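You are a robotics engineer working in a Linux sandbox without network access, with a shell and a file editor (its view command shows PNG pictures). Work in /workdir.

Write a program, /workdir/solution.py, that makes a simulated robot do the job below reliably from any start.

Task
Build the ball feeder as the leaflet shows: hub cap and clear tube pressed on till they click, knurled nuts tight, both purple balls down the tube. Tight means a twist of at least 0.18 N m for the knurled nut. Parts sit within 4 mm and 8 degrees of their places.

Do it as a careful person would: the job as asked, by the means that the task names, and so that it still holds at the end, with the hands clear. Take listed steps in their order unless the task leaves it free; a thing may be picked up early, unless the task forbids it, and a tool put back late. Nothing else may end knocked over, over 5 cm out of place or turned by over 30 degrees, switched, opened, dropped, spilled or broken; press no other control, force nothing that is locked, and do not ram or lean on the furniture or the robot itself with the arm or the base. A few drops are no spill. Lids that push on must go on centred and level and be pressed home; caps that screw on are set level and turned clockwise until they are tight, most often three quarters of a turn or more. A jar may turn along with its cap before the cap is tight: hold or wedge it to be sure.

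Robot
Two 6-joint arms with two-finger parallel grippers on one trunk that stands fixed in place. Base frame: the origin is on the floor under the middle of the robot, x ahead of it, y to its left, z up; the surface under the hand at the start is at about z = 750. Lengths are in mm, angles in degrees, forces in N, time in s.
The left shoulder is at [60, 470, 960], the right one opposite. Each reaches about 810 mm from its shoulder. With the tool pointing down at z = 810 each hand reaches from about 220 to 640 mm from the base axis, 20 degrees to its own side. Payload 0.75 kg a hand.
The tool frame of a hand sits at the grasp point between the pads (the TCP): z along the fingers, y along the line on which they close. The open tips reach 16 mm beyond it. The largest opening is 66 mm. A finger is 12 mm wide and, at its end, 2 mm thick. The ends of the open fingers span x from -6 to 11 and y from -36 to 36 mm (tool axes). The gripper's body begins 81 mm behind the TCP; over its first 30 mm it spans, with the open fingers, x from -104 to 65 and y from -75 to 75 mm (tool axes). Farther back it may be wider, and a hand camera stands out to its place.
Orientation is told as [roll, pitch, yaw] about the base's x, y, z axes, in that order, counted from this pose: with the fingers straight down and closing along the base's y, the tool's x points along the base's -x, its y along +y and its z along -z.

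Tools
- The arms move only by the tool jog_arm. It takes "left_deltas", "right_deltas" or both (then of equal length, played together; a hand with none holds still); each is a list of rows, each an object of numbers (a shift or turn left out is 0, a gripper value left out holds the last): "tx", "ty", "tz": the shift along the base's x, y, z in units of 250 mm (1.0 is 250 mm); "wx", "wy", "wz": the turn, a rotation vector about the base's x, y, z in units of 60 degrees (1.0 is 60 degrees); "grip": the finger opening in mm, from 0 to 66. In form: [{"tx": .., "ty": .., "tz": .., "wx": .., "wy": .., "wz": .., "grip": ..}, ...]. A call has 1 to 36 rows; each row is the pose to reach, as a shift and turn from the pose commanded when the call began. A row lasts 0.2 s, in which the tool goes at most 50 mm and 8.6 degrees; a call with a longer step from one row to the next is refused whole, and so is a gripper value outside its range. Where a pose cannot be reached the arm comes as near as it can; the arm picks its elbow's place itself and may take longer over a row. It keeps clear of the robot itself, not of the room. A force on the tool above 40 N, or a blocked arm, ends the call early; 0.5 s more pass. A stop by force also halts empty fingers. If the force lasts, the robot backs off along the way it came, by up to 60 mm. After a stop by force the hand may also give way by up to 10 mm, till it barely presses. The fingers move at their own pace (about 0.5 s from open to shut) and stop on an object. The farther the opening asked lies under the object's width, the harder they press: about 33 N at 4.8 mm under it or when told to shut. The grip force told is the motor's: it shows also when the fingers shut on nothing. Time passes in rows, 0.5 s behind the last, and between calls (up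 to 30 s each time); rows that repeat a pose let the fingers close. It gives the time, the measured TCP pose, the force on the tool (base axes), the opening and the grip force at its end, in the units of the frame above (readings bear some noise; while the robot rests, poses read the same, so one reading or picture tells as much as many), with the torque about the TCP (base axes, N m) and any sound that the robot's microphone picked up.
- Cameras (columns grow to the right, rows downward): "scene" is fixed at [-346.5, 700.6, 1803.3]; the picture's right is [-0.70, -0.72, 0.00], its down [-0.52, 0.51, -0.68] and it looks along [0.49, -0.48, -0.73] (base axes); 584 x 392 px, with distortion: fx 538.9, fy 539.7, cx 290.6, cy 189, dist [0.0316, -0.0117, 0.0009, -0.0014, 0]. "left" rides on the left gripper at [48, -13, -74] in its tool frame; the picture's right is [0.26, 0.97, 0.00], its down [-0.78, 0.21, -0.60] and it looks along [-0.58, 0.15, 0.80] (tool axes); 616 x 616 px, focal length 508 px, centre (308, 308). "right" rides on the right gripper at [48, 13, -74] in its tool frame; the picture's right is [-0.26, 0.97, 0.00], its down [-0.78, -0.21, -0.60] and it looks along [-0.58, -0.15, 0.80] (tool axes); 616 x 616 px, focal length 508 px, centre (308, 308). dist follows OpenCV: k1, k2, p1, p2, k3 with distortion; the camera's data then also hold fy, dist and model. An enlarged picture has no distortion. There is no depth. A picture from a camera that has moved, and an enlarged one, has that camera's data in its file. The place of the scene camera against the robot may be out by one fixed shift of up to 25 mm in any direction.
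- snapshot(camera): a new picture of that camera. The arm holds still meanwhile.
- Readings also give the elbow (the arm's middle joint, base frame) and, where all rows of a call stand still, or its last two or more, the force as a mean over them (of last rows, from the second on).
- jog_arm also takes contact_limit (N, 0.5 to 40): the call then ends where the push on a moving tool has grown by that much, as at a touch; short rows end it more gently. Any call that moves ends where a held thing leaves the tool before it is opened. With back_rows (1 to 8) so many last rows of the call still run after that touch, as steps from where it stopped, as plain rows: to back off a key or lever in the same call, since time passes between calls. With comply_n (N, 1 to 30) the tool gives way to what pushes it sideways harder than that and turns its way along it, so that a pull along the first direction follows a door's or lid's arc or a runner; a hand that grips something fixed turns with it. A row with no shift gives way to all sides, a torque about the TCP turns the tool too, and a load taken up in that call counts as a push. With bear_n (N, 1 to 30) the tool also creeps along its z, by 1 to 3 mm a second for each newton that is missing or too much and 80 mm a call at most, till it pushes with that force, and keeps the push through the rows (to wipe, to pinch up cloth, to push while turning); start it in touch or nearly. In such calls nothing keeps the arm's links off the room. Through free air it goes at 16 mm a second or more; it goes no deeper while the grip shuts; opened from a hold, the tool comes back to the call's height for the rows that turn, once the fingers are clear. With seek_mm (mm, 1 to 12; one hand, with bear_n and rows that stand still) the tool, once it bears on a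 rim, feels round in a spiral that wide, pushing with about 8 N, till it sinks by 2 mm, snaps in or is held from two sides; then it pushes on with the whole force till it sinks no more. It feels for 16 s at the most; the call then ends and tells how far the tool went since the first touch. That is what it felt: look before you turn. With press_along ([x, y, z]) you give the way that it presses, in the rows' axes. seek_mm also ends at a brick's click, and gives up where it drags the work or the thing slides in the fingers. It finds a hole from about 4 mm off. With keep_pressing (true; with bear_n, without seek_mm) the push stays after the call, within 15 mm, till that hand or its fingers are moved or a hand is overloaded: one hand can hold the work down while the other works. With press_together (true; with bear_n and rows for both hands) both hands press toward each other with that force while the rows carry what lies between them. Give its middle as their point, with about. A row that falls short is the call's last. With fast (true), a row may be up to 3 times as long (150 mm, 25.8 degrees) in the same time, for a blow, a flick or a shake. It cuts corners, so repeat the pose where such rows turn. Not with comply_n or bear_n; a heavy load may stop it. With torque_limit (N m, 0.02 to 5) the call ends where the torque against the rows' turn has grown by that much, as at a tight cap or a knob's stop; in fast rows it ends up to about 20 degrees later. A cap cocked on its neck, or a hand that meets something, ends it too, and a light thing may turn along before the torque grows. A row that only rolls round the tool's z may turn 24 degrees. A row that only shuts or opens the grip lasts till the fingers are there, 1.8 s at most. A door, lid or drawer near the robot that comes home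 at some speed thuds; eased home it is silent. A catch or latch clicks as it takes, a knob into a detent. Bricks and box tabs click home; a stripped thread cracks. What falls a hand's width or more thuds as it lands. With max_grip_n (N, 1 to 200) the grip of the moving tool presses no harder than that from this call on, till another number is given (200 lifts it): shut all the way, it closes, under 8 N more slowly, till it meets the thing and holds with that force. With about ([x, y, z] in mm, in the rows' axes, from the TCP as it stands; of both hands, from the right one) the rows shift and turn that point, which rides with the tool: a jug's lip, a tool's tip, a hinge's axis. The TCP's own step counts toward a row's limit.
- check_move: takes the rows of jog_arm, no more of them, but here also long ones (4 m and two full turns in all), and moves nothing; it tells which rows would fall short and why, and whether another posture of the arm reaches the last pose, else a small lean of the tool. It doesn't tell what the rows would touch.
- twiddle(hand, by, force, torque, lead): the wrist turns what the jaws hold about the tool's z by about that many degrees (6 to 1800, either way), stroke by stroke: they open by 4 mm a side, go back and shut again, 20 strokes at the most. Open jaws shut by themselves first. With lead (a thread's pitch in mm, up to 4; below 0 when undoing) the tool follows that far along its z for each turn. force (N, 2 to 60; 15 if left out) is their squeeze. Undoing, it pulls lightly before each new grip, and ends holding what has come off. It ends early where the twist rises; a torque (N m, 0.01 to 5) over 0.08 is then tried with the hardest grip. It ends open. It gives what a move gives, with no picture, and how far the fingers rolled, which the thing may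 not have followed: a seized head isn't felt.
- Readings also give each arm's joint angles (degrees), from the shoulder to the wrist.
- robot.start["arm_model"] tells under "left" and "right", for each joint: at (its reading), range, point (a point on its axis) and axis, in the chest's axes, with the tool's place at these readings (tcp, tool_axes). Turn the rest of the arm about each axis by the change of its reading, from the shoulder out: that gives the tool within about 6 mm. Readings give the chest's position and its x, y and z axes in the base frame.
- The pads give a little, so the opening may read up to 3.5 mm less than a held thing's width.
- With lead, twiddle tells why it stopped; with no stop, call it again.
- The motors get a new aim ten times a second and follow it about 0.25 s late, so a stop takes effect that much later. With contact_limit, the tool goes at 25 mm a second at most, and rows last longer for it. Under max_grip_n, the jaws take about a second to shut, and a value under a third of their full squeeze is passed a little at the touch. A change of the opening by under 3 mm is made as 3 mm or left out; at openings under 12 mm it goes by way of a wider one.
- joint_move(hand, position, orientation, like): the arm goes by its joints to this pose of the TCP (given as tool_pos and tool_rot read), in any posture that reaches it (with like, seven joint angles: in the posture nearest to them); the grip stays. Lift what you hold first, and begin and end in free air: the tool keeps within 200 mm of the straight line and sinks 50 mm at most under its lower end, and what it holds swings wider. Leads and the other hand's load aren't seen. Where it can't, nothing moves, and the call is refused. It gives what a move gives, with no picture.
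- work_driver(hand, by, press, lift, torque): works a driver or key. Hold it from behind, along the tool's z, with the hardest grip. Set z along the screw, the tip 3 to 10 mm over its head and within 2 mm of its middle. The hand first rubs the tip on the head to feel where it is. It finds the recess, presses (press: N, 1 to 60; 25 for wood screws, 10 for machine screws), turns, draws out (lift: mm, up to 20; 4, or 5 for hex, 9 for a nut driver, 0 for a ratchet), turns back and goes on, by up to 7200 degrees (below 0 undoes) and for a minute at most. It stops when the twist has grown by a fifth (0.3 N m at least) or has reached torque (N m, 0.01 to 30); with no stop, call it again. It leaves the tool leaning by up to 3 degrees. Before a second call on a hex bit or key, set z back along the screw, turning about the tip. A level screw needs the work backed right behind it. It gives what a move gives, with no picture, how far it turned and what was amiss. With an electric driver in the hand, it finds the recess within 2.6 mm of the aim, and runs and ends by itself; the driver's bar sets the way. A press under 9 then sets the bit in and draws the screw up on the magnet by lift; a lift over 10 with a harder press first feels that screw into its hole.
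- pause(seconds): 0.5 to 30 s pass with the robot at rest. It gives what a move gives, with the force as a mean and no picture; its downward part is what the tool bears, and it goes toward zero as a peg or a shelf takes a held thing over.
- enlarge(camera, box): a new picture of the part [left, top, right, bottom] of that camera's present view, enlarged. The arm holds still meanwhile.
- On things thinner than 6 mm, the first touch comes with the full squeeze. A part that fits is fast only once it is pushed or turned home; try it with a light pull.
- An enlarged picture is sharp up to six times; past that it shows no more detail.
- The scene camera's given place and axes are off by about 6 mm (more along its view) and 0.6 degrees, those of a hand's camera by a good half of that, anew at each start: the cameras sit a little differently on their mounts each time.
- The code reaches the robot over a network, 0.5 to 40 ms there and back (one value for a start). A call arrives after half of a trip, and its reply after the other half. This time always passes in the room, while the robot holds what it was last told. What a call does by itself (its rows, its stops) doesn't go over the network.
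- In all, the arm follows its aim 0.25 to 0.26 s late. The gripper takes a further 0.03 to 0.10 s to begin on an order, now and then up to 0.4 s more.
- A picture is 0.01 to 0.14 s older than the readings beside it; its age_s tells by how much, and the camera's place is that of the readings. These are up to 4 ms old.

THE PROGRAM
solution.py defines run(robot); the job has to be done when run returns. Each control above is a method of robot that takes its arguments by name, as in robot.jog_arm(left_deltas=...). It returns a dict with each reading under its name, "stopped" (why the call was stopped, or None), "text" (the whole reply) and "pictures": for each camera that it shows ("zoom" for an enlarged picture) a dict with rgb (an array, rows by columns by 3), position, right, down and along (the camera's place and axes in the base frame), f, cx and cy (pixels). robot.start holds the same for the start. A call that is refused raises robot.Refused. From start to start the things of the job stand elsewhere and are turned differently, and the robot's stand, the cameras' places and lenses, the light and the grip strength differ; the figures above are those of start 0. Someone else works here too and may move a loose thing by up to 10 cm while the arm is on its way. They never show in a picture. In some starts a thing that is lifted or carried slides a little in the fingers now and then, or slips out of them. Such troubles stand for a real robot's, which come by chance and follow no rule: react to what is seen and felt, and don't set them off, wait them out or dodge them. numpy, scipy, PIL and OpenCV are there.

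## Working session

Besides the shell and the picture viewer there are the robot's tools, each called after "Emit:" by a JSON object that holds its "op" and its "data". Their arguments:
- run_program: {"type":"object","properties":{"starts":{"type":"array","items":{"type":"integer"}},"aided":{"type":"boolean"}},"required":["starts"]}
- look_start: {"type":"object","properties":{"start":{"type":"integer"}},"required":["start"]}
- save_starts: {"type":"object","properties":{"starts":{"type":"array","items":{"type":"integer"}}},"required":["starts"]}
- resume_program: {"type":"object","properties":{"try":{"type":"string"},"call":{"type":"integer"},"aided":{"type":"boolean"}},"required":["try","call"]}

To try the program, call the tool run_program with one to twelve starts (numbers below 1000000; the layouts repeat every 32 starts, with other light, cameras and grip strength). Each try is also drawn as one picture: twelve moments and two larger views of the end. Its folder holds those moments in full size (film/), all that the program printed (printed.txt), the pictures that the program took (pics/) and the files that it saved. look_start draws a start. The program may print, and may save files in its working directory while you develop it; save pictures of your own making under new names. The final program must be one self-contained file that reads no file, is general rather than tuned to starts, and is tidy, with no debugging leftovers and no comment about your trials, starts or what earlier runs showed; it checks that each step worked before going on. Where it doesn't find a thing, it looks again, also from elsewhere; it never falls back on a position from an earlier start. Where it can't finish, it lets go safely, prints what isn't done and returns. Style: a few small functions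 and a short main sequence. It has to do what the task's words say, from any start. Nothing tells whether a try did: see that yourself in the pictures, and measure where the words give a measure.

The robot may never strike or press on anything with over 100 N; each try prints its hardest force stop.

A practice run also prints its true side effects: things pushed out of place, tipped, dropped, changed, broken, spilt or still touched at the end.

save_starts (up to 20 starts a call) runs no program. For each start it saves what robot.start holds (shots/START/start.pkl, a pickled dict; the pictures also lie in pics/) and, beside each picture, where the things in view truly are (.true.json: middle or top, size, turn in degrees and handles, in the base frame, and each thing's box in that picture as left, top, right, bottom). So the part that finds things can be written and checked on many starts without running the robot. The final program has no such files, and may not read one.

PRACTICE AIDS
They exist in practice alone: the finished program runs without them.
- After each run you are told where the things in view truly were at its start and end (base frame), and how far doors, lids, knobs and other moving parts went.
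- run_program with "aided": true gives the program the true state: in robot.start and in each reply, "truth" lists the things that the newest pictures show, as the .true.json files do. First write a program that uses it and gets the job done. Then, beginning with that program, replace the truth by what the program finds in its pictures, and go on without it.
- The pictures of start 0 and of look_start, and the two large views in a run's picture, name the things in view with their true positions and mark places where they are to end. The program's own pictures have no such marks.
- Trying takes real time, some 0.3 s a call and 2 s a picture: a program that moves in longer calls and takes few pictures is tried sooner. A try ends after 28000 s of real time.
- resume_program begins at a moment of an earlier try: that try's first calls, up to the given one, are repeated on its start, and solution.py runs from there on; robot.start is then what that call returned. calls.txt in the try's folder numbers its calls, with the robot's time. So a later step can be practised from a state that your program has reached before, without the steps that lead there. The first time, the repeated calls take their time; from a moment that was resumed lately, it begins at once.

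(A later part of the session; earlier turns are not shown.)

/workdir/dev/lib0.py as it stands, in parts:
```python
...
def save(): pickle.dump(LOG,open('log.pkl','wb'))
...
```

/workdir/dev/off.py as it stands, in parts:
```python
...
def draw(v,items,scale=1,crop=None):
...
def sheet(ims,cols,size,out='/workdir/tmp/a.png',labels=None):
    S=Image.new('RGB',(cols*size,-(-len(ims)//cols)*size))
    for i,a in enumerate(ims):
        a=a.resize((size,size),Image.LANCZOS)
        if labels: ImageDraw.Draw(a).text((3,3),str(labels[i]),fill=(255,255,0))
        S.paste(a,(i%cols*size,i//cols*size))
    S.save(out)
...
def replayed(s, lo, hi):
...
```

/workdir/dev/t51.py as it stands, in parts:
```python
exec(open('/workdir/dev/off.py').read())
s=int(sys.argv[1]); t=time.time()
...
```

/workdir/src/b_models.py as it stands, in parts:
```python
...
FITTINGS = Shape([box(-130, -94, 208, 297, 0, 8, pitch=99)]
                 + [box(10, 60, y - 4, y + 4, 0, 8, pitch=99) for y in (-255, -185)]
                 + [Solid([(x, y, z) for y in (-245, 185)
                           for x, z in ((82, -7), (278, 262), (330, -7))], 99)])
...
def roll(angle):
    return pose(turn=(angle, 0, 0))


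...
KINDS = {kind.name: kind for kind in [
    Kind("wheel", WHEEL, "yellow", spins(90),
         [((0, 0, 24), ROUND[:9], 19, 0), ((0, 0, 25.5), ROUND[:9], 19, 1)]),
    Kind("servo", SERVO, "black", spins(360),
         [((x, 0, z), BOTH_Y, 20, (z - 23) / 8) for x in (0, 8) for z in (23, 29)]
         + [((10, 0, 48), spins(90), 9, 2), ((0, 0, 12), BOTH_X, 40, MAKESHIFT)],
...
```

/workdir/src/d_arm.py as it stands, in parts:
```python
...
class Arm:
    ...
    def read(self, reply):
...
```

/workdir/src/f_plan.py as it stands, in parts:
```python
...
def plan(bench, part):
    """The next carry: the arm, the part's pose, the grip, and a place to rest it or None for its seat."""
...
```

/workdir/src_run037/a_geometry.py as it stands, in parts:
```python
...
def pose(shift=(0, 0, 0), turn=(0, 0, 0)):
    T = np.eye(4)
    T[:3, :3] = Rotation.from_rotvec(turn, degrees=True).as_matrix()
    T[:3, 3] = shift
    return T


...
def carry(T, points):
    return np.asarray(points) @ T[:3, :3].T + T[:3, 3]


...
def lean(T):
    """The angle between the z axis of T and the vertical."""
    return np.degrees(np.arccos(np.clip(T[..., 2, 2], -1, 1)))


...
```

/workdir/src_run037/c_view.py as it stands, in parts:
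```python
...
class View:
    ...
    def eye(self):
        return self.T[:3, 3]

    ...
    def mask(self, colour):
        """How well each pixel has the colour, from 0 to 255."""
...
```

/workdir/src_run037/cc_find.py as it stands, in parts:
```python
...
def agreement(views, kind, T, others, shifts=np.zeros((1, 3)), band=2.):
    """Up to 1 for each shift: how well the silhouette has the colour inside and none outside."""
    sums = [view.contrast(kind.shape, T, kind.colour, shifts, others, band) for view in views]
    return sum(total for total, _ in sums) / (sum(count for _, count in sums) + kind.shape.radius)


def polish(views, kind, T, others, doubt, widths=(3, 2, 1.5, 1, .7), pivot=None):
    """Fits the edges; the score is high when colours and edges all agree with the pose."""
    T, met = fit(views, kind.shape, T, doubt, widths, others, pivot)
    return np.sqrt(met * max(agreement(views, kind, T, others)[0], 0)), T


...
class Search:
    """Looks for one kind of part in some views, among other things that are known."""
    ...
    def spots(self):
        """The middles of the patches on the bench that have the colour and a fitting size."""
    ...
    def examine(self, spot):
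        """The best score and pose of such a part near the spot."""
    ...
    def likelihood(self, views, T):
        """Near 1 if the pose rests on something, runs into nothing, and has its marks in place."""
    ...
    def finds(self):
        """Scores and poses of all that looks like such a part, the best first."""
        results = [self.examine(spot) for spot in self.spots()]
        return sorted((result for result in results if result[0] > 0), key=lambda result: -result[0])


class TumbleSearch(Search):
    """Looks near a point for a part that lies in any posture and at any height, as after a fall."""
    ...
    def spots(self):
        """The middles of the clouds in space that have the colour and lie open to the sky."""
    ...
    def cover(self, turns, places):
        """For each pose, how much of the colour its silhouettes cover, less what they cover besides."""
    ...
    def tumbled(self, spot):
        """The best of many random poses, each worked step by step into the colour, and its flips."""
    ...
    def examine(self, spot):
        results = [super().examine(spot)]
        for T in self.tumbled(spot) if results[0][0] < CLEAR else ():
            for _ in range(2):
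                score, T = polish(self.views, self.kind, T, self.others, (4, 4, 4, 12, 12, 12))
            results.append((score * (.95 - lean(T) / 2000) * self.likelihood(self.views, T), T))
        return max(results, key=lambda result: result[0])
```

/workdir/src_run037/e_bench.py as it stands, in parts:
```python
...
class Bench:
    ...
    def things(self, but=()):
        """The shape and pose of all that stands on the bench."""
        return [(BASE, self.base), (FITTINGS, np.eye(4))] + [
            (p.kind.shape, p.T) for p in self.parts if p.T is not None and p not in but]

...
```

View /workdir/tmp/a.png

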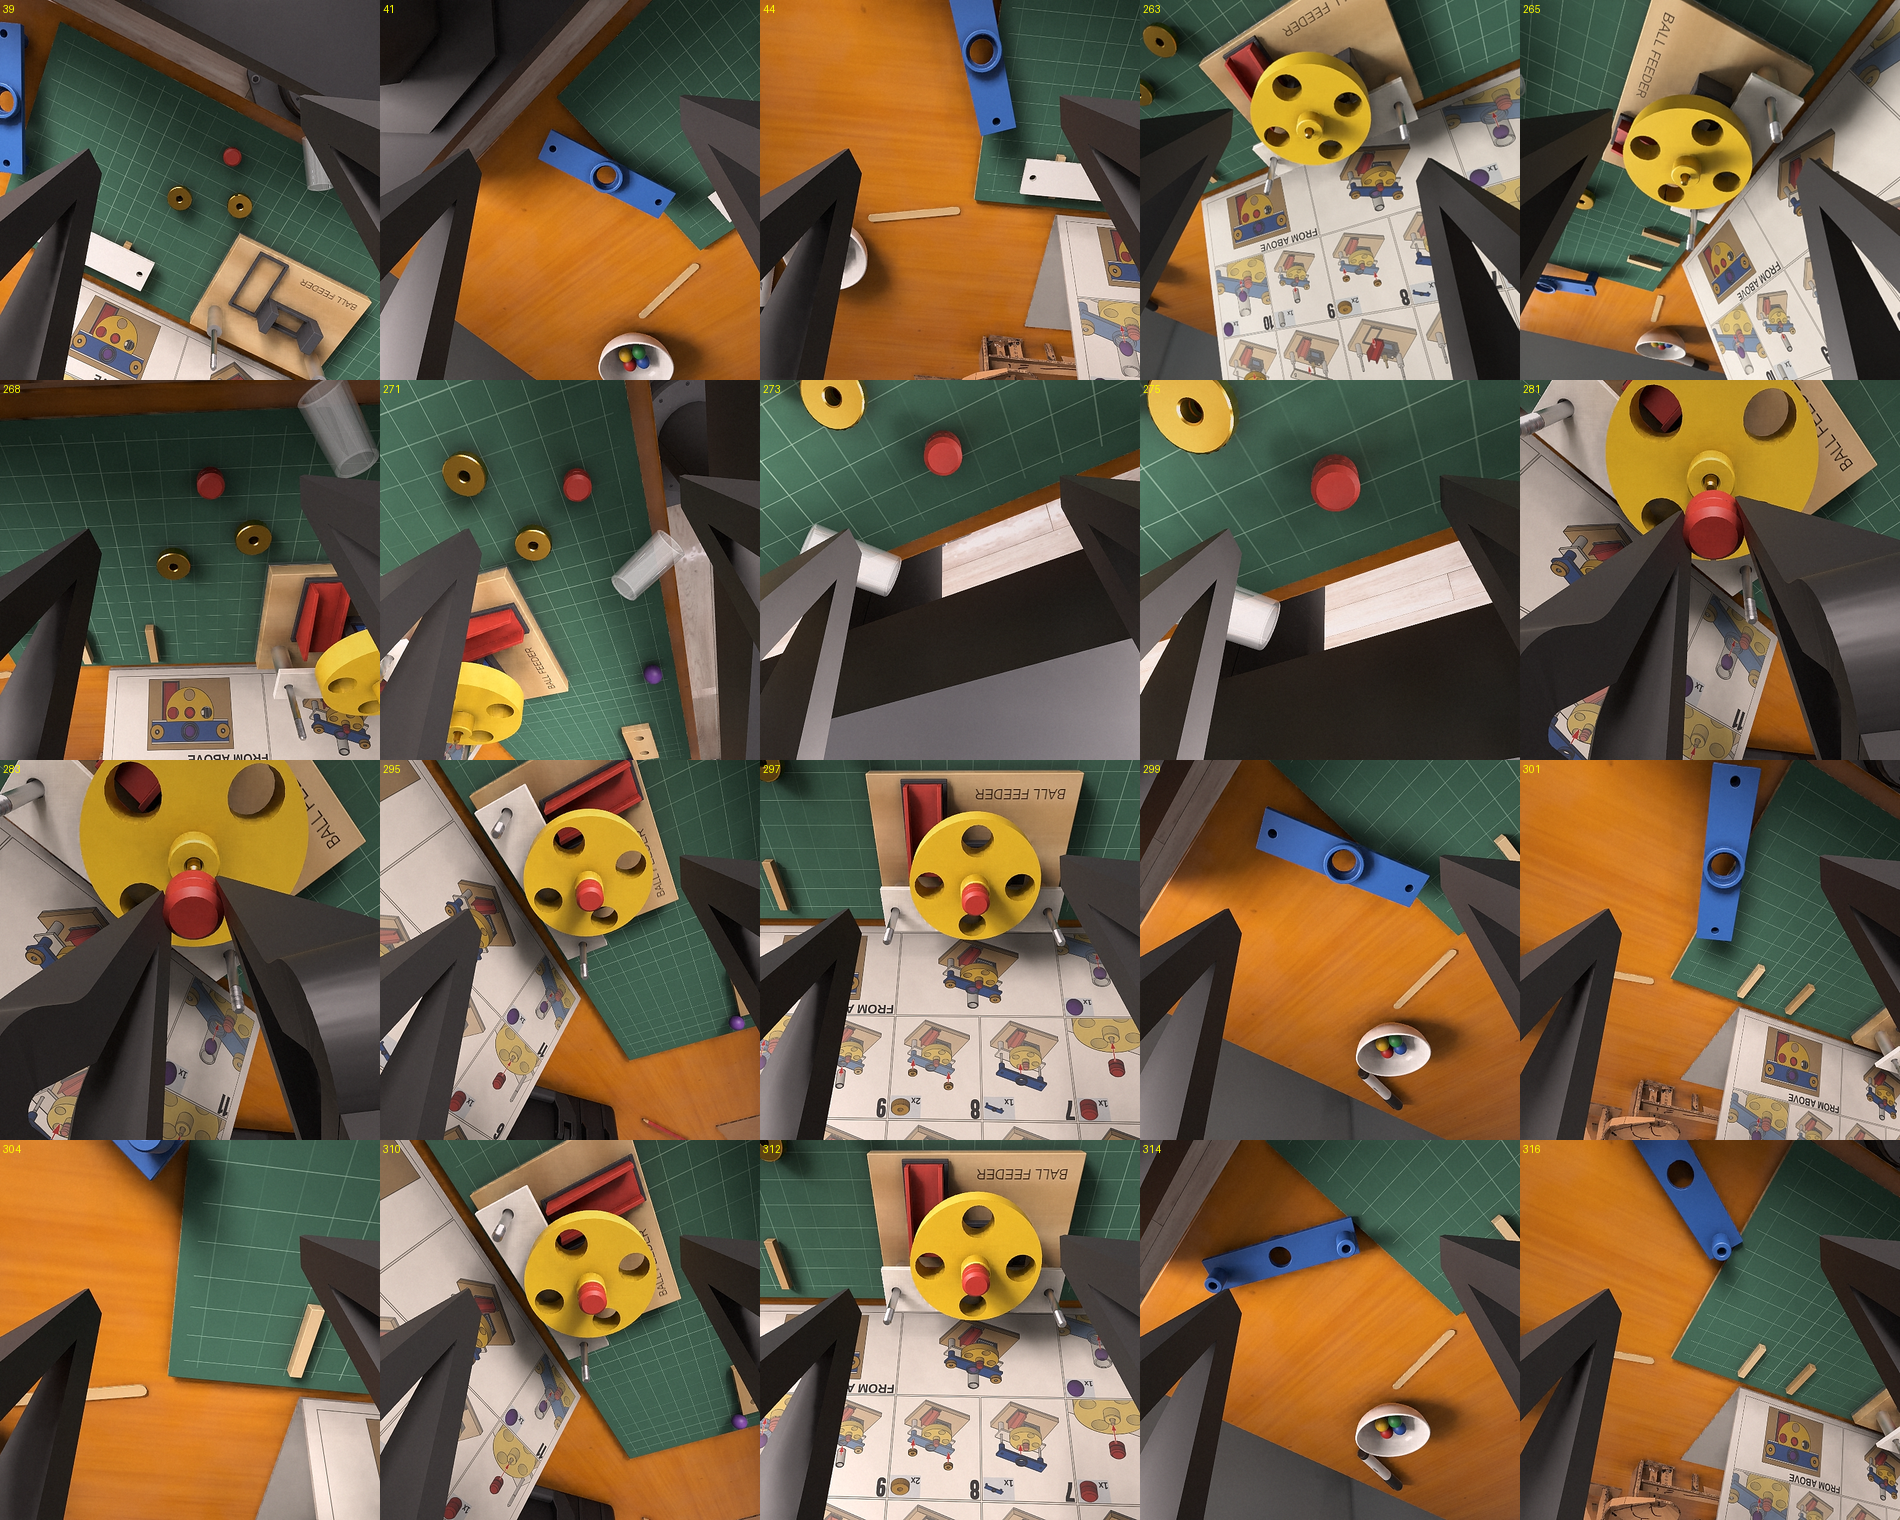

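```bash
cd /workdir && export OMP_NUM_THREADS=1
cat > dev/t52.py <<'EOF'
exec(open('/workdir/dev/off.py').read())
b,V=replayed(23,48,113)
print([(v.n,v.eye.round()) for v in V])
sheet([draw(v,[(FITTINGS,np.eye(4))]) for v in V][:20],5,380,labels=[v.n for v in V][:20])
EOF
python3 dev/t52.py
```

```text
[(48, array([-28., 242., 256.])), (51, array([-107.,  169.,  269.])), (55, array([ -4., 171., 172.])), (58, array([ -4., 175., 140.])), (76, array([-46., -89., 278.])), (78, array([-103.,    5.,  281.])), (80, array([-114.,  120.,  292.])), (83, array([-89.,  20., 294.])), (85, array([-11., -26., 295.])), (89, array([-25., 261., 302.])), (91, array([-86., 237., 311.])), (93, array([-125.,  183.,  308.])), (96, array([-237.,  122.,  302.])), (98, array([-141.,  206.,  305.])), (100, array([-222.,  204.,  324.])), (102, array([-180.,  288.,  322.])), (104, array([-96., 375., 320.])), (107, array([-29., 362., 328.])), (109, array([-38., 530., 351.])), (111, array([-112.,  469.,  327.])), (113, array([-134.,  605.,  325.]))]
```

View /workdir/tmp/a.png

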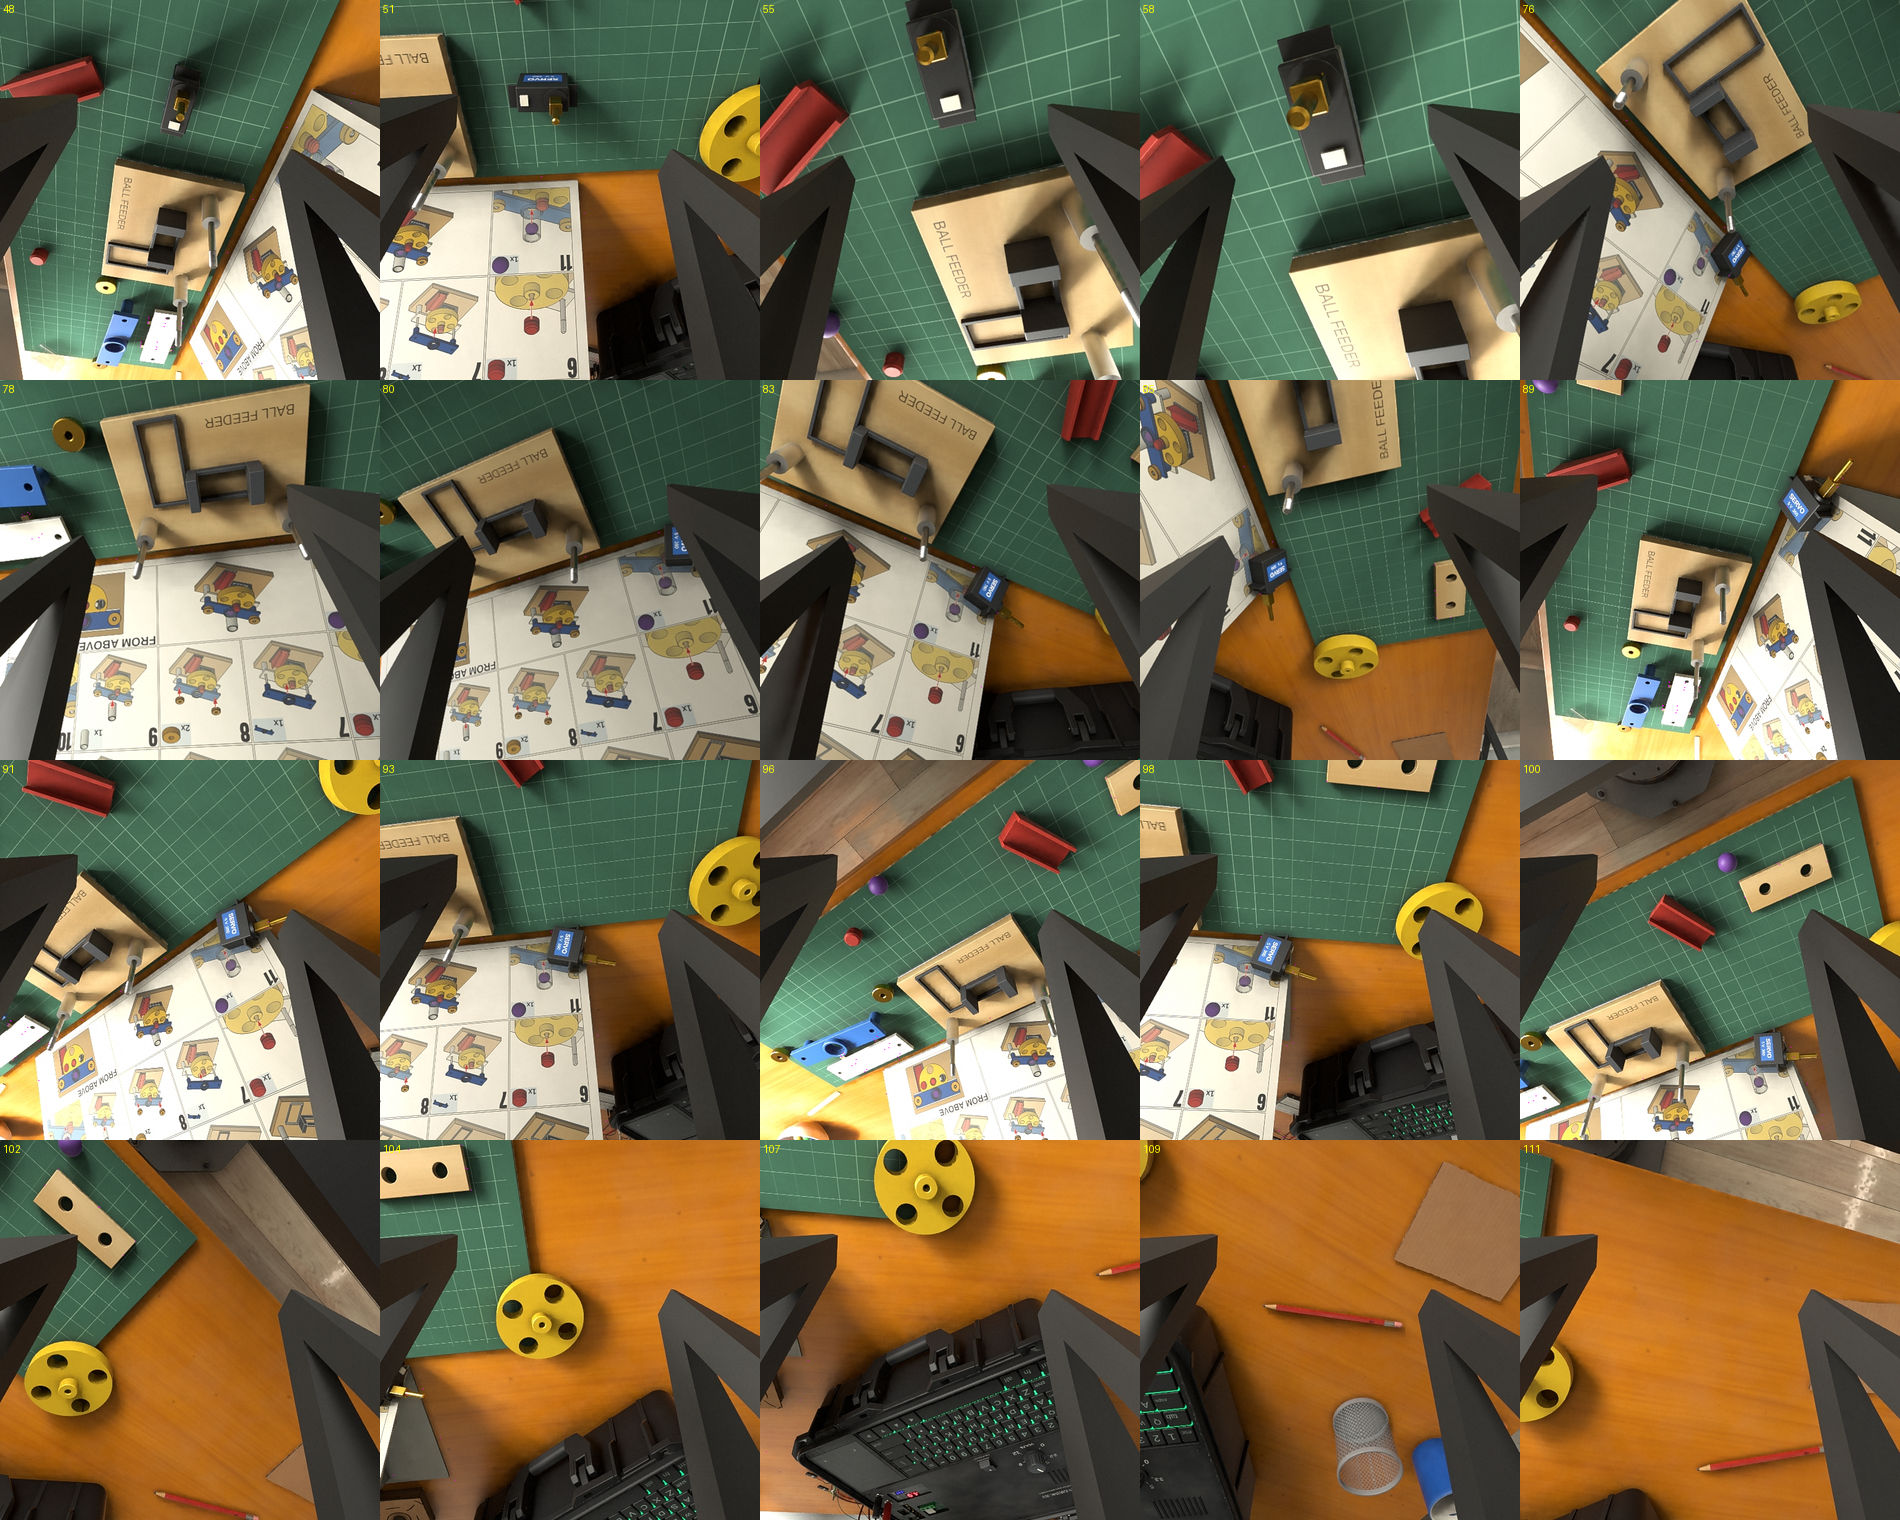

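```bash
cd /workdir && export OMP_NUM_THREADS=1
cat > dev/t53.py <<'EOF'
exec(open('/workdir/dev/off.py').read())
def rep(tag,S):
    t=time.time(); sp=S.spots(); print(tag,'spots',np.round(sp)); F=[S.examine(p) for p in sp]
    for s,T in F: print('   %.2f'%s, None if T is None else (carry(T,S.kind.shape.middle).round(1), round(lean(T)), 'lik %.2f'%S.likelihood(S.views,T)))
    print('   t %.1f'%(time.time()-t)); return sorted([f for f in F if f[1] is not None],key=lambda f:-f[0])
b,V=replayed(23,89,93); k=KINDS['servo']; others=b.things()
rep('plain',Search(V,k,others))
for p in ((15,100,20),(0,40,20),(90,179,20)):
    F=rep('tumble',TumbleSearch(V,k,others,np.array(p)))
ims=[draw(v,[(k.shape,F[0][1])],3,((90,179,25),70)) for v in V] if F else []
b,W=replayed(23,96,113); rep('wide',Search(W,k,others))
b,V=replayed(25,314,316); k=KINDS['bridge']
rep('plain',Search(V,k,others))
F=rep('tumble',TumbleSearch(V,k,others,np.array((-60,-350,20))))
ims+=[draw(v,[(k.shape,F[0][1])],2,((-111,-407,10),130)) for v in V] if F else []
b,W=replayed(25,379,395); rep('wide',Search(W,k,others))
sheet(ims,3,500)
EOF
python3 dev/t53.py
```

```text
plain spots [[  39.  338.    8.]
 [ -28. -231.   12.]]
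   0.19 (array([ 41.1, 316.7,  39.8]), 0, 'lik 1.00')
   0.20 (array([ -23.5, -218.9,   37.3]), 0, 'lik 0.70')
   t 1.8
tumble spots [[ 72. 168.  46.]
 [ -5.  16.  58.]
 [ -4.  56.  51.]
 [-43.  -0.  93.]]
   0.40 (array([ 90. , 179.1,  26.6]), 90, 'lik 0.92')
   0.23 (array([-1.6, 29.4, 65.8]), 0, 'lik 0.70')
   0.26 (array([-1.3, 28. , 64.7]), 0, 'lik 0.70')
   0.06 (array([-18.4,  26.8,  89. ]), 0, 'lik 0.35')
   t 18.1
tumble spots [[-28. -53. 107.]
 [ -5.  16.  58.]
 [-46. -31.  68.]
 [ -5.  57.  51.]]
   0.03 (array([-25.8, -70.3, 112.8]), 0, 'lik 0.07')
   0.22 (array([-0.6, 27.3, 63.4]), 0, 'lik 0.70')
   0.14 (array([-25.2,  -4.6,  56. ]), 0, 'lik 0.81')
   0.28 (array([-1.2, 28.3, 64.8]), 0, 'lik 0.70')
   t 13.9
tumble spots [[ 72. 169.  46.]
 [ -0. 286.  99.]]
   0.37 (array([ 87.2, 179.7,  30.3]), 90, 'lik 0.87')
   0.12 (array([ 26.9, 311.1,  36.7]), 39, 'lik 0.59')
   t 8.8
wide spots [[ 38. 343.   8.]]
   0.20 (array([ 40.3, 337.6,   8. ]), 90, 'lik 0.92')
   t 2.2
plain spots [[-107. -393.   13.]]
   0.10 (array([-111.2, -406.7,   -4.6]), 0, 'lik 0.16')
   t 0.2
tumble spots [[-119. -402.   34.]]
   0.38 (array([-114.2, -404.5,   10.1]), 0, 'lik 1.00')
   t 1.8
wide spots [[-104. -393.   13.]]
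   0.12 (array([-111.3, -406.7,   -3.6]), 0, 'lik 0.18')
   t 0.4
```

View /workdir/tmp/a.png

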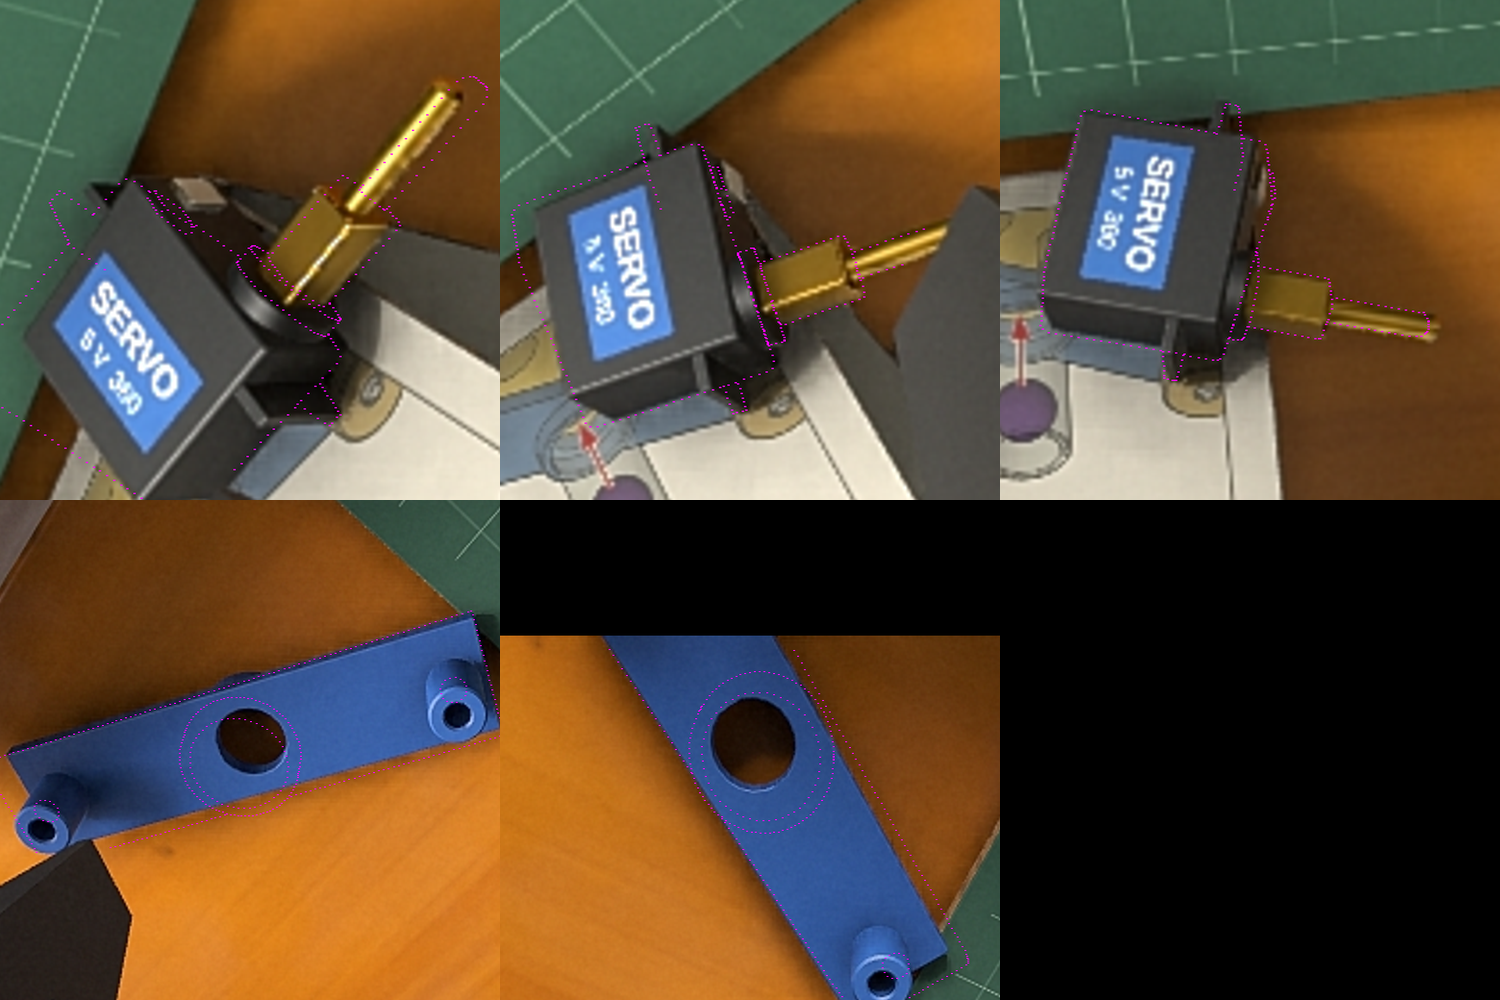

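```bash
cd /workdir && export OMP_NUM_THREADS=1
cat > dev/t53.py <<'EOF'
exec(open('/workdir/dev/off.py').read())
b,V=replayed(23,89,93); k=KINDS['servo']; others=b.things()
S=TumbleSearch(V,k,others,np.array((15,100,20))); sp=S.spots()[0]
res=[]
for T in S.tumbled(sp):
    T0=T
    out=[]
    for w in ((6,4,3,2,1.5,1,.7),(3,2,1.5,1,.7),(3,2,1.5,1,.7)):
        score,T=polish(V,k,T,others,(4,4,4,12,12,12),w); out.append(score)
    print(carry(T0,k.shape.middle).round(),round(lean(T0)),np.round(out,2),'agree %.2f'%agreement(V,k,T,others)[0],carry(T,k.shape.middle).round(1),round(lean(T)),'lik %.2f'%S.likelihood(V,T)); res.append((score,T,T0))
s,T,T0=max(res,key=lambda r:r[0])
ims=[draw(v,[(k.shape,T),(k.shape,T0,(0,255,0))],3,((90,179,25),90)) for v in V]
for v in V:
    w=copy(v); w.rgb=np.dstack([v.mask('black')]*3); ims.append(draw(w,[(k.shape,T)],3,((90,179,25),90)))
b,V=replayed(25,314,316); k=KINDS['bridge']
S=TumbleSearch(V,k,others,np.array((-60,-350,20))); sp=S.spots()[0]
for T in S.tumbled(sp):
    T0=T
    out=[]
    for w in ((6,4,3,2,1.5,1,.7),(3,2,1.5,1,.7),(3,2,1.5,1,.7)):
        score,T=polish(V,k,T,others,(4,4,4,12,12,12),w); out.append(score)
    print(carry(T0,k.shape.middle).round(),round(lean(T0)),np.round(out,2),'agree %.2f'%agreement(V,k,T,others)[0],carry(T,k.shape.middle).round(1),round(lean(T)),'lik %.2f'%S.likelihood(V,T))
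k.postures=[roll(a) for a in (0,90,180)]; k.chances=[1,.93,.93]
print([(s,carry(T,k.shape.middle),lean(T)) for s,T in Search(V,k,others).finds()])
sheet(ims,3,500)
EOF
python3 dev/t53.py
```

```text
[ 96. 157.   4.] 143 [0.32 0.32 0.32] agree 0.20 [ 99.3 155.5   3. ] 145 lik 0.00
[ 99. 157.   5.] 143 [0.23 0.25 0.25] agree 0.14 [101.6 155.6  -0.7] 144 lik 0.00
[ 96. 171.  25.] 37 [0.17 0.17 0.18] agree 0.09 [ 95.  171.   25.3] 36 lik 0.00
[ 93. 172.  24.] 37 [0.33 0.34 0.32] agree 0.25 [ 94.1 171.9  24.8] 37 lik 0.00
[ 88. 157.  14.] 141 [0.3  0.3  0.32] agree 0.20 [ 90.  155.8   7.9] 146 lik 0.00
[ 91. 156.  14.] 141 [0.21 0.22 0.22] agree 0.11 [ 92.3 154.2  10.2] 143 lik 0.00
[ 90. 172.  34.] 39 [0.27 0.28 0.28] agree 0.21 [ 90.6 172.1  35.5] 39 lik 0.71
[ 88. 173.  33.] 39 [0.36 0.35 0.36] agree 0.32 [ 88.4 172.2  32.1] 40 lik 0.70
[ 91. 157.  13.] 149 [0.18 0.18 0.18] agree 0.07 [ 93.2 156.8  10.2] 152 lik 0.00
[ 89. 157.  12.] 149 [0.3  0.32 0.32] agree 0.19 [ 92.1 155.4   5.3] 147 lik 0.00
[ 87. 170.  34.] 31 [0.32 0.31 0.31] agree 0.25 [ 87.5 169.8  34.1] 31 lik 0.70
[ 90. 169.  35.] 31 [0.33 0.32 0.33] agree 0.28 [ 90.9 168.3  33.8] 32 lik 0.00
[-100. -395.   -2.] 153 [0.41 0.41 0.42] agree 0.41 [-100.3 -396.     1.9] 155 lik 0.04
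[-103. -399.    0.] 153 [0.43 0.44 0.45] agree 0.45 [-102.8 -400.2    1.3] 158 lik 0.05
[-107. -400.   -9.] 27 [0.39 0.41 0.41] agree 0.45 [-107.5 -400.3   -7.2] 23 lik 0.02
[-104. -396.  -11.] 27 [0.38 0.38 0.38] agree 0.41 [-103.9 -395.5   -9.1] 28 lik 0.02
[-101. -392.    2.] 152 [0.43 0.43 0.43] agree 0.44 [-100.9 -392.6    1.1] 151 lik 0.03
[-104. -396.    4.] 152 [0.46 0.47 0.47] agree 0.47 [-104.8 -395.8    6.4] 154 lik 0.05
[-106. -400.   -5.] 28 [0.4  0.4  0.41] agree 0.48 [-106.3 -399.8   -1.5] 26 lik 0.03
[-103. -396.   -7.] 28 [0.38 0.39 0.38] agree 0.46 [-101.7 -397.1   -7.9] 27 lik 0.02
[-114. -415.  -13.] 6 [0.56 0.57 0.57] agree 0.64 [-115.5 -413.3   -5. ] 2 lik 0.13
[-111. -410.  -13.] 6 [0.53 0.58 0.58] agree 0.67 [-112.3 -409.6   -6.7] 4 lik 0.08
[-110. -411.   -3.] 174 [0.7  0.87 0.87] agree 0.83 [-111.3 -406.6    8.9] 180 lik 1.00
[-113. -415.   -3.] 174 [0.58 0.59 0.59] agree 0.65 [-113.2 -414.8    1.7] 169 lik 0.25
[(np.float64(0.8107868053907938), array([-111.31, -406.63,    8.86]), np.float64(179.81328786590288))]
```

View /workdir/tmp/a.png

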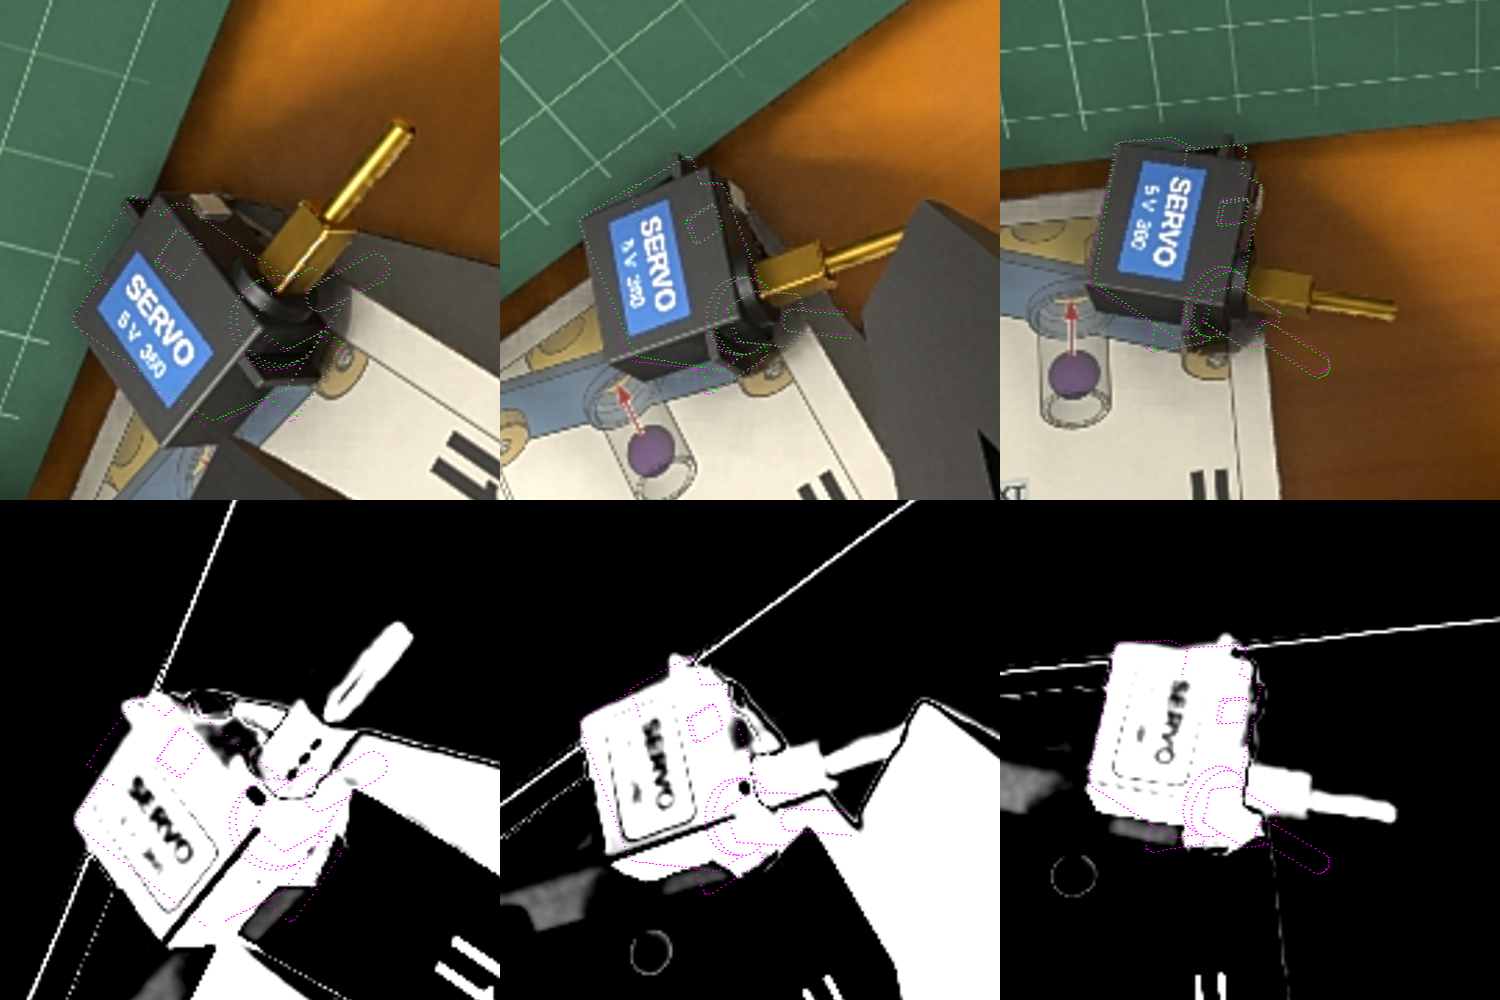

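```bash
cd /workdir && export OMP_NUM_THREADS=1 && diff -rq src src_run037; cat src/h_mount.py; sed -n 1,182p src/a_geometry.py | grep -n "def \|class "
```

```text
# ---------------------------------------------------------------- mounting

HOLES = np.array([(-62, 0, 0), (62, 0, 0)])  # where a plate goes over the posts
NUT_HOME = 83.5  # the height of a nut that is down on the bridge
# Rounds of tries to get a part in: how far beside the seat's middle each one aims.
AIMS = [[(0, 0)] * 3, [(0, 0), (.9, 0), (-.5, .8), (-.5, -.8)],
        [(0, 0), (1.1, 1.1), (-1.1, 1.1), (-1.1, -1.1), (1.1, -1.1)]]


def check_both(bench, arm):
    """Looks at the held part and the work below it. False if the work has moved."""
    view = bench.look(arm)
    check_hold(arm, view)
    arm.place(view)
    return bench.check_base(view)


def hover(bench, arm, part):
    """Brings the part over its seat. Gives the turn that it goes in with."""
    for sure in (False, True):
        way = best_way(bench, arm, bench.seat(part), part.entry + 30)
        bench.travel(arm, arm.joints(above(bench.seat(part) @ way, part.entry + 30) @ inv(part.hold)))
        if check_both(bench, arm) or sure:
            return way
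        bench.find_base()


def lower_plate(bench, arm, part, tool):
    """Lowers a plate down its posts. False, with the plate level again, if an end sticks.

    It is watched at every stage: an end that sticks only tips it in the fingers, till it locks.
    """
    for stage, height in enumerate([*range(part.entry - 7, 5, -10), 0]):
        left = lower_to(arm, tool(height), 10.5 if stage else 7.5)
        check_hold(arm, bench.look(arm))
        ends = carry(inv(bench.seat(part)) @ arm.tool() @ part.hold, HOLES)[:, 2]
        say("   ends", height, "left %.1f" % left, ends - height)
        if left > (1.5 if height else 3.5) or ends.max() > height + (7 if stage else 4):
            arm.relax()
            arm.straight(tool(ends.max()), pace=5)
            return False
    return True


def lower_part(arm, part, tool):
    """Lowers a part just into its seat, and then all the way. False if it met a rim."""
    entered = part.entry == 0 or lower_to(arm, tool(max(part.entry - 4, 0)), 7.5) <= 1.5
    if entered and lower_to(arm, tool(0), 7.5) < 3.5:
        return True
    arm.relax()
    return False


def slide_in(bench, arm, part, way, aim):
    """Lowers the part into its seat as far as it slides. False if it stuck and was lifted again."""
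    def tool(height):
        return pose((*aim, height)) @ bench.seat(part) @ way @ inv(part.hold)

    arm.straight(tool(part.entry + 16), pace=7)
    check_both(bench, arm)
    arm.straight(tool(part.entry + 4), pace=4)
    ends = np.outer((-1, 1), (part.kind.shape.high[0] * (not part.kind.round), 0, 0))
    line_up(arm, tool(part.entry + 4), carry(part.hold @ inv(way), ends), .5, 8, leeway=4)
    arm.aimed = arm.angles
    if lower_plate(bench, arm, part, tool) if part.name in PLATES else lower_part(arm, part, tool):
        say("   left %.1f" % (arm.tool() - tool(0))[2, 3], arm.force)
        return True
    say("   RIM", offset(arm.tool() @ part.hold, tool(0) @ part.hold), aim)
    arm.straight(above(arm.tool(), 12), tool(part.entry + 26))
    return False


def insert(bench, arm, part):
    """Tries to slide the part in, and measures the work anew after each round of tries."""
    for aims in AIMS:
        way = hover(bench, arm, part)
        if any(slide_in(bench, arm, part, way, aim) for aim in aims):
            return
        bench.find_base()
    raise Trouble("the %s does not go in" % part.name)


def press(arm, point):
    """Presses down on the point harder and harder. True once something clicks."""
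    lowest = arm.tool()[2, 3] - 8
    for force in (8, 13, 18, 23, 28, 32, 32):
        if arm.clicked or arm.tool()[2, 3] < lowest:
            break
        arm.push(point, .8 * (arm.force * (.5, .5, 1) - (0, 0, force)))
        say("   push", force, arm.tool()[:3, 3], arm.force)
    return arm.clicked


def mount(bench, part):
    """Fetches the part and puts it on its seat."""
    arm = fetch(bench, part)
    arm.clicked = False
    insert(bench, arm, part)
    part.fast = part.name in CLICKING and press(arm, bench.seat(part)[:3, 3])
    part.placed = part.fast or part.name not in CLICKING
    let_go(bench, arm)
    if not part.placed:
        raise Trouble("the %s did not click" % part.name)


def has_jammed(bench, part):
    """Whether the part is a plate that is on both posts, but has stuck on its way down."""
    holes = carry(inv(bench.seat(part)) @ part.T, HOLES)
    on_posts = np.abs(np.abs(holes) - np.abs(HOLES))[:, :2].max() < 5 and holes[:, 2].max() < part.entry - 3
    return part.name in PLATES and on_posts and lean(part.T) < 15


def tamp(bench, part):
    """Presses the higher end of a jammed plate down with the shut fingers."""
    top, options = part.kind.shape.solids[0].high[2], []
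    point = max(carry(part.T, [(x, 0, top) for x in (-36, 36)]), key=lambda end: end[2])
    depth = point[2] - bench.seat(part)[2, 3] - top
    tools = np.array([pose(point - (0, 0, depth)) @ hand_pose(yaw, tilt) @ pose(-TIP)
                      for yaw in range(0, 360, 15) for tilt in range(0, 46, 5)])
    for arm in bench.arms:
        costs = reach_costs(arm, tools, depth + 45)
        for i in np.argsort(costs)[:40]:
            room = finger_room(bench, part, bench.seat(part), tools[i], 0)
            options.append((costs[i] + crowding(room), arm, tools[i]))
    cost, arm, tool = min(options, key=lambda option: option[0])
    say("=====", "tamp", cost, arm.side, point, depth, lean(tool))
    if not np.isfinite(cost):
        raise Trouble("no hand can press the %s down" % part.name)
    bench.travel(arm, arm.joints(above(tool, depth + 45)), 0)
    bench.look(arm)
    arm.straight(above(tool, depth + 8))
    arm.aimed = arm.angles
    lower_to(arm, above(tool, -1), 10)
    arm.relax()
    arm.straight(above(tool, depth + 45))
    part.T, part.placed = bench.seat(part), True


def review(bench, part):
    """Measures where the part sits. Trouble if that is not its seat, which a fast part cannot leave."""
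    kind, part.mounted = part.kind, False
    views, best = bench.find_base(), (FOUND, part.T)
    seat, others = bench.seat(part), bench.things([part])
    if part.name == "nut":
        seat[2, 3] = np.clip(part.T[2, 3], NUT_HOME, seat[2, 3])
    for turns in ((), (-70, 0, 70)):
        views += bench.view_round(bench.busy, seat[:3, 3], 220, turns)
        score, T = refine(views, kind, seat, others, (1, 1, 2, 2, 2, 2))
        step = offset(T, seat)
        seated = norm(step[:2] if part.fast else step[:3]) < 3 and norm(step[3:]) < 5
        upright, met = fit(views, kind.shape, pose(step[:3] * seated) @ seat, (.7, .7, .7, .1, .1, 1.5),
                           FINE[1:4], others)
        say("   review %.2f met %.2f" % (score, met), offset(T, bench.seat(part)), offset(upright, bench.seat(part)))
        if (seated if score > FOUND else met > .5) or (part.fast and turns):
            part.T, part.mounted = upright, True
            return
        best = max(best, (score, T), key=lambda result: result[0])
    part.T, part.placed, part.fall = best[1], False, seat[:3, 3]
    raise Trouble("the %s does not sit in its place" % part.name)


def review_balls(bench, ball):
    """Looks for the last ball at the foot of the tube: it stands that high only on top of the first."""
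    ball.T, ball.leads, tube = None, [], ball.host
    if ball is not bench.parts[-1]:
        return
    views = bench.find_base()
    for turns in ((), (-60, 0, 60)):
        views += bench.view_round(bench.busy, tube.T[:3, 3], 200, turns, 15)
        crown = carry(tube.T, patch(3, 1.5, (9,)))
        tints = [view.purpleness(crown) for view in views if view.shows(crown, bench.things([tube])).all()]
        say("   balls", np.array(tints))
        if tints and np.median(tints) > .05:
            return
    ball.placed = False
    raise Trouble("the tube does not show both balls")
21:class Trouble(Exception):
25:class Missing(Trouble):
29:class Resisted(Trouble):
35:def pose(shift=(0, 0, 0), turn=(0, 0, 0)):
42:def spin(angle):
46:def above(T, height):
50:def moved(T, step):
57:def offset(A, B):
63:def carry(T, points):
67:def unit(v):
71:def dot(a, b):
75:def lean(T):
80:class Solid:
83:    def __init__(self, corners, pitch=1.5):
100:def box(x0, x1, y0, y1, z0, z1, bevel=0, pitch=1.5):
106:def lathe(profile, x=0, y=0, sides=24):
111:def hole(radius, z, x=0, y=0):
118:class Shape:
121:    def __init__(self, solids, holes=()):
129:    def hides(self, eye, points, swell=-.15):
143:    def outline(self, eye):
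155:    def distance(self, points, reach=30.):
164:    def facets(self, count):
173:    def skin(self, pitch):
```

```bash
cd /workdir && export OMP_NUM_THREADS=1
cat > dev/t54.py <<'EOF'
exec(open('/workdir/dev/off.py').read())
b,V=replayed(23,89,93); k=KINDS['servo']; others=b.things()
S=TumbleSearch(V,k,others,np.array((15,100,20))); sp=S.spots()[0]
score,T=Search.examine(S,sp)
random=np.random.default_rng(0); t=time.time()
for i in range(60):
    m=carry(T,k.shape.middle)
    U=pose(m+random.normal(0,2.5,3),random.normal(0,12,3))@pose(-m)@T
    s,U=polish(V,k,U,others,(4,4,4,12,12,12),(6,4,3,2,1.5,1,.7)); s*=S.likelihood(V,U)
    if s>score: score,T=s,U; print(i,'%.2f'%s,carry(T,k.shape.middle).round(1),round(lean(T)),'agree %.2f lik %.2f'%(agreement(V,k,T,others)[0],S.likelihood(V,T)))
print(time.time()-t); np.save('tmp/servo23.npy',T)
R=Rotation.from_matrix(T[None,:3,:3]); print('cover true',S.cover(R,carry(T,k.shape.middle)[None]))
for U in S.tumbled(sp)[::4]: print(S.cover(Rotation.from_matrix(U[None,:3,:3]),carry(U,k.shape.middle)[None]))
sheet([draw(v,[(k.shape,T)],3,((90,179,25),90)) for v in V],3,500)
p=b.parts[0]; p.T=T
t=time.time(); print(plan(b,p)[2:],time.time()-t)
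EOF
python3 dev/t54.py
```

```text
0 0.42 [ 90.5 178.6  25.7] 88 agree 0.43 lik 0.92
3.9877617359161377
cover true [408.9]
[471.55]
[444.69]
[457.65]
Traceback (most recent call last):
  File "/workdir/dev/t54.py", line 16, in <module>
    t=time.time(); print(plan(b,p)[2:],time.time()-t)
                         ~~~~^^^^^
  File "<string>", line 1445, in plan
Trouble: no way to carry the servo
```

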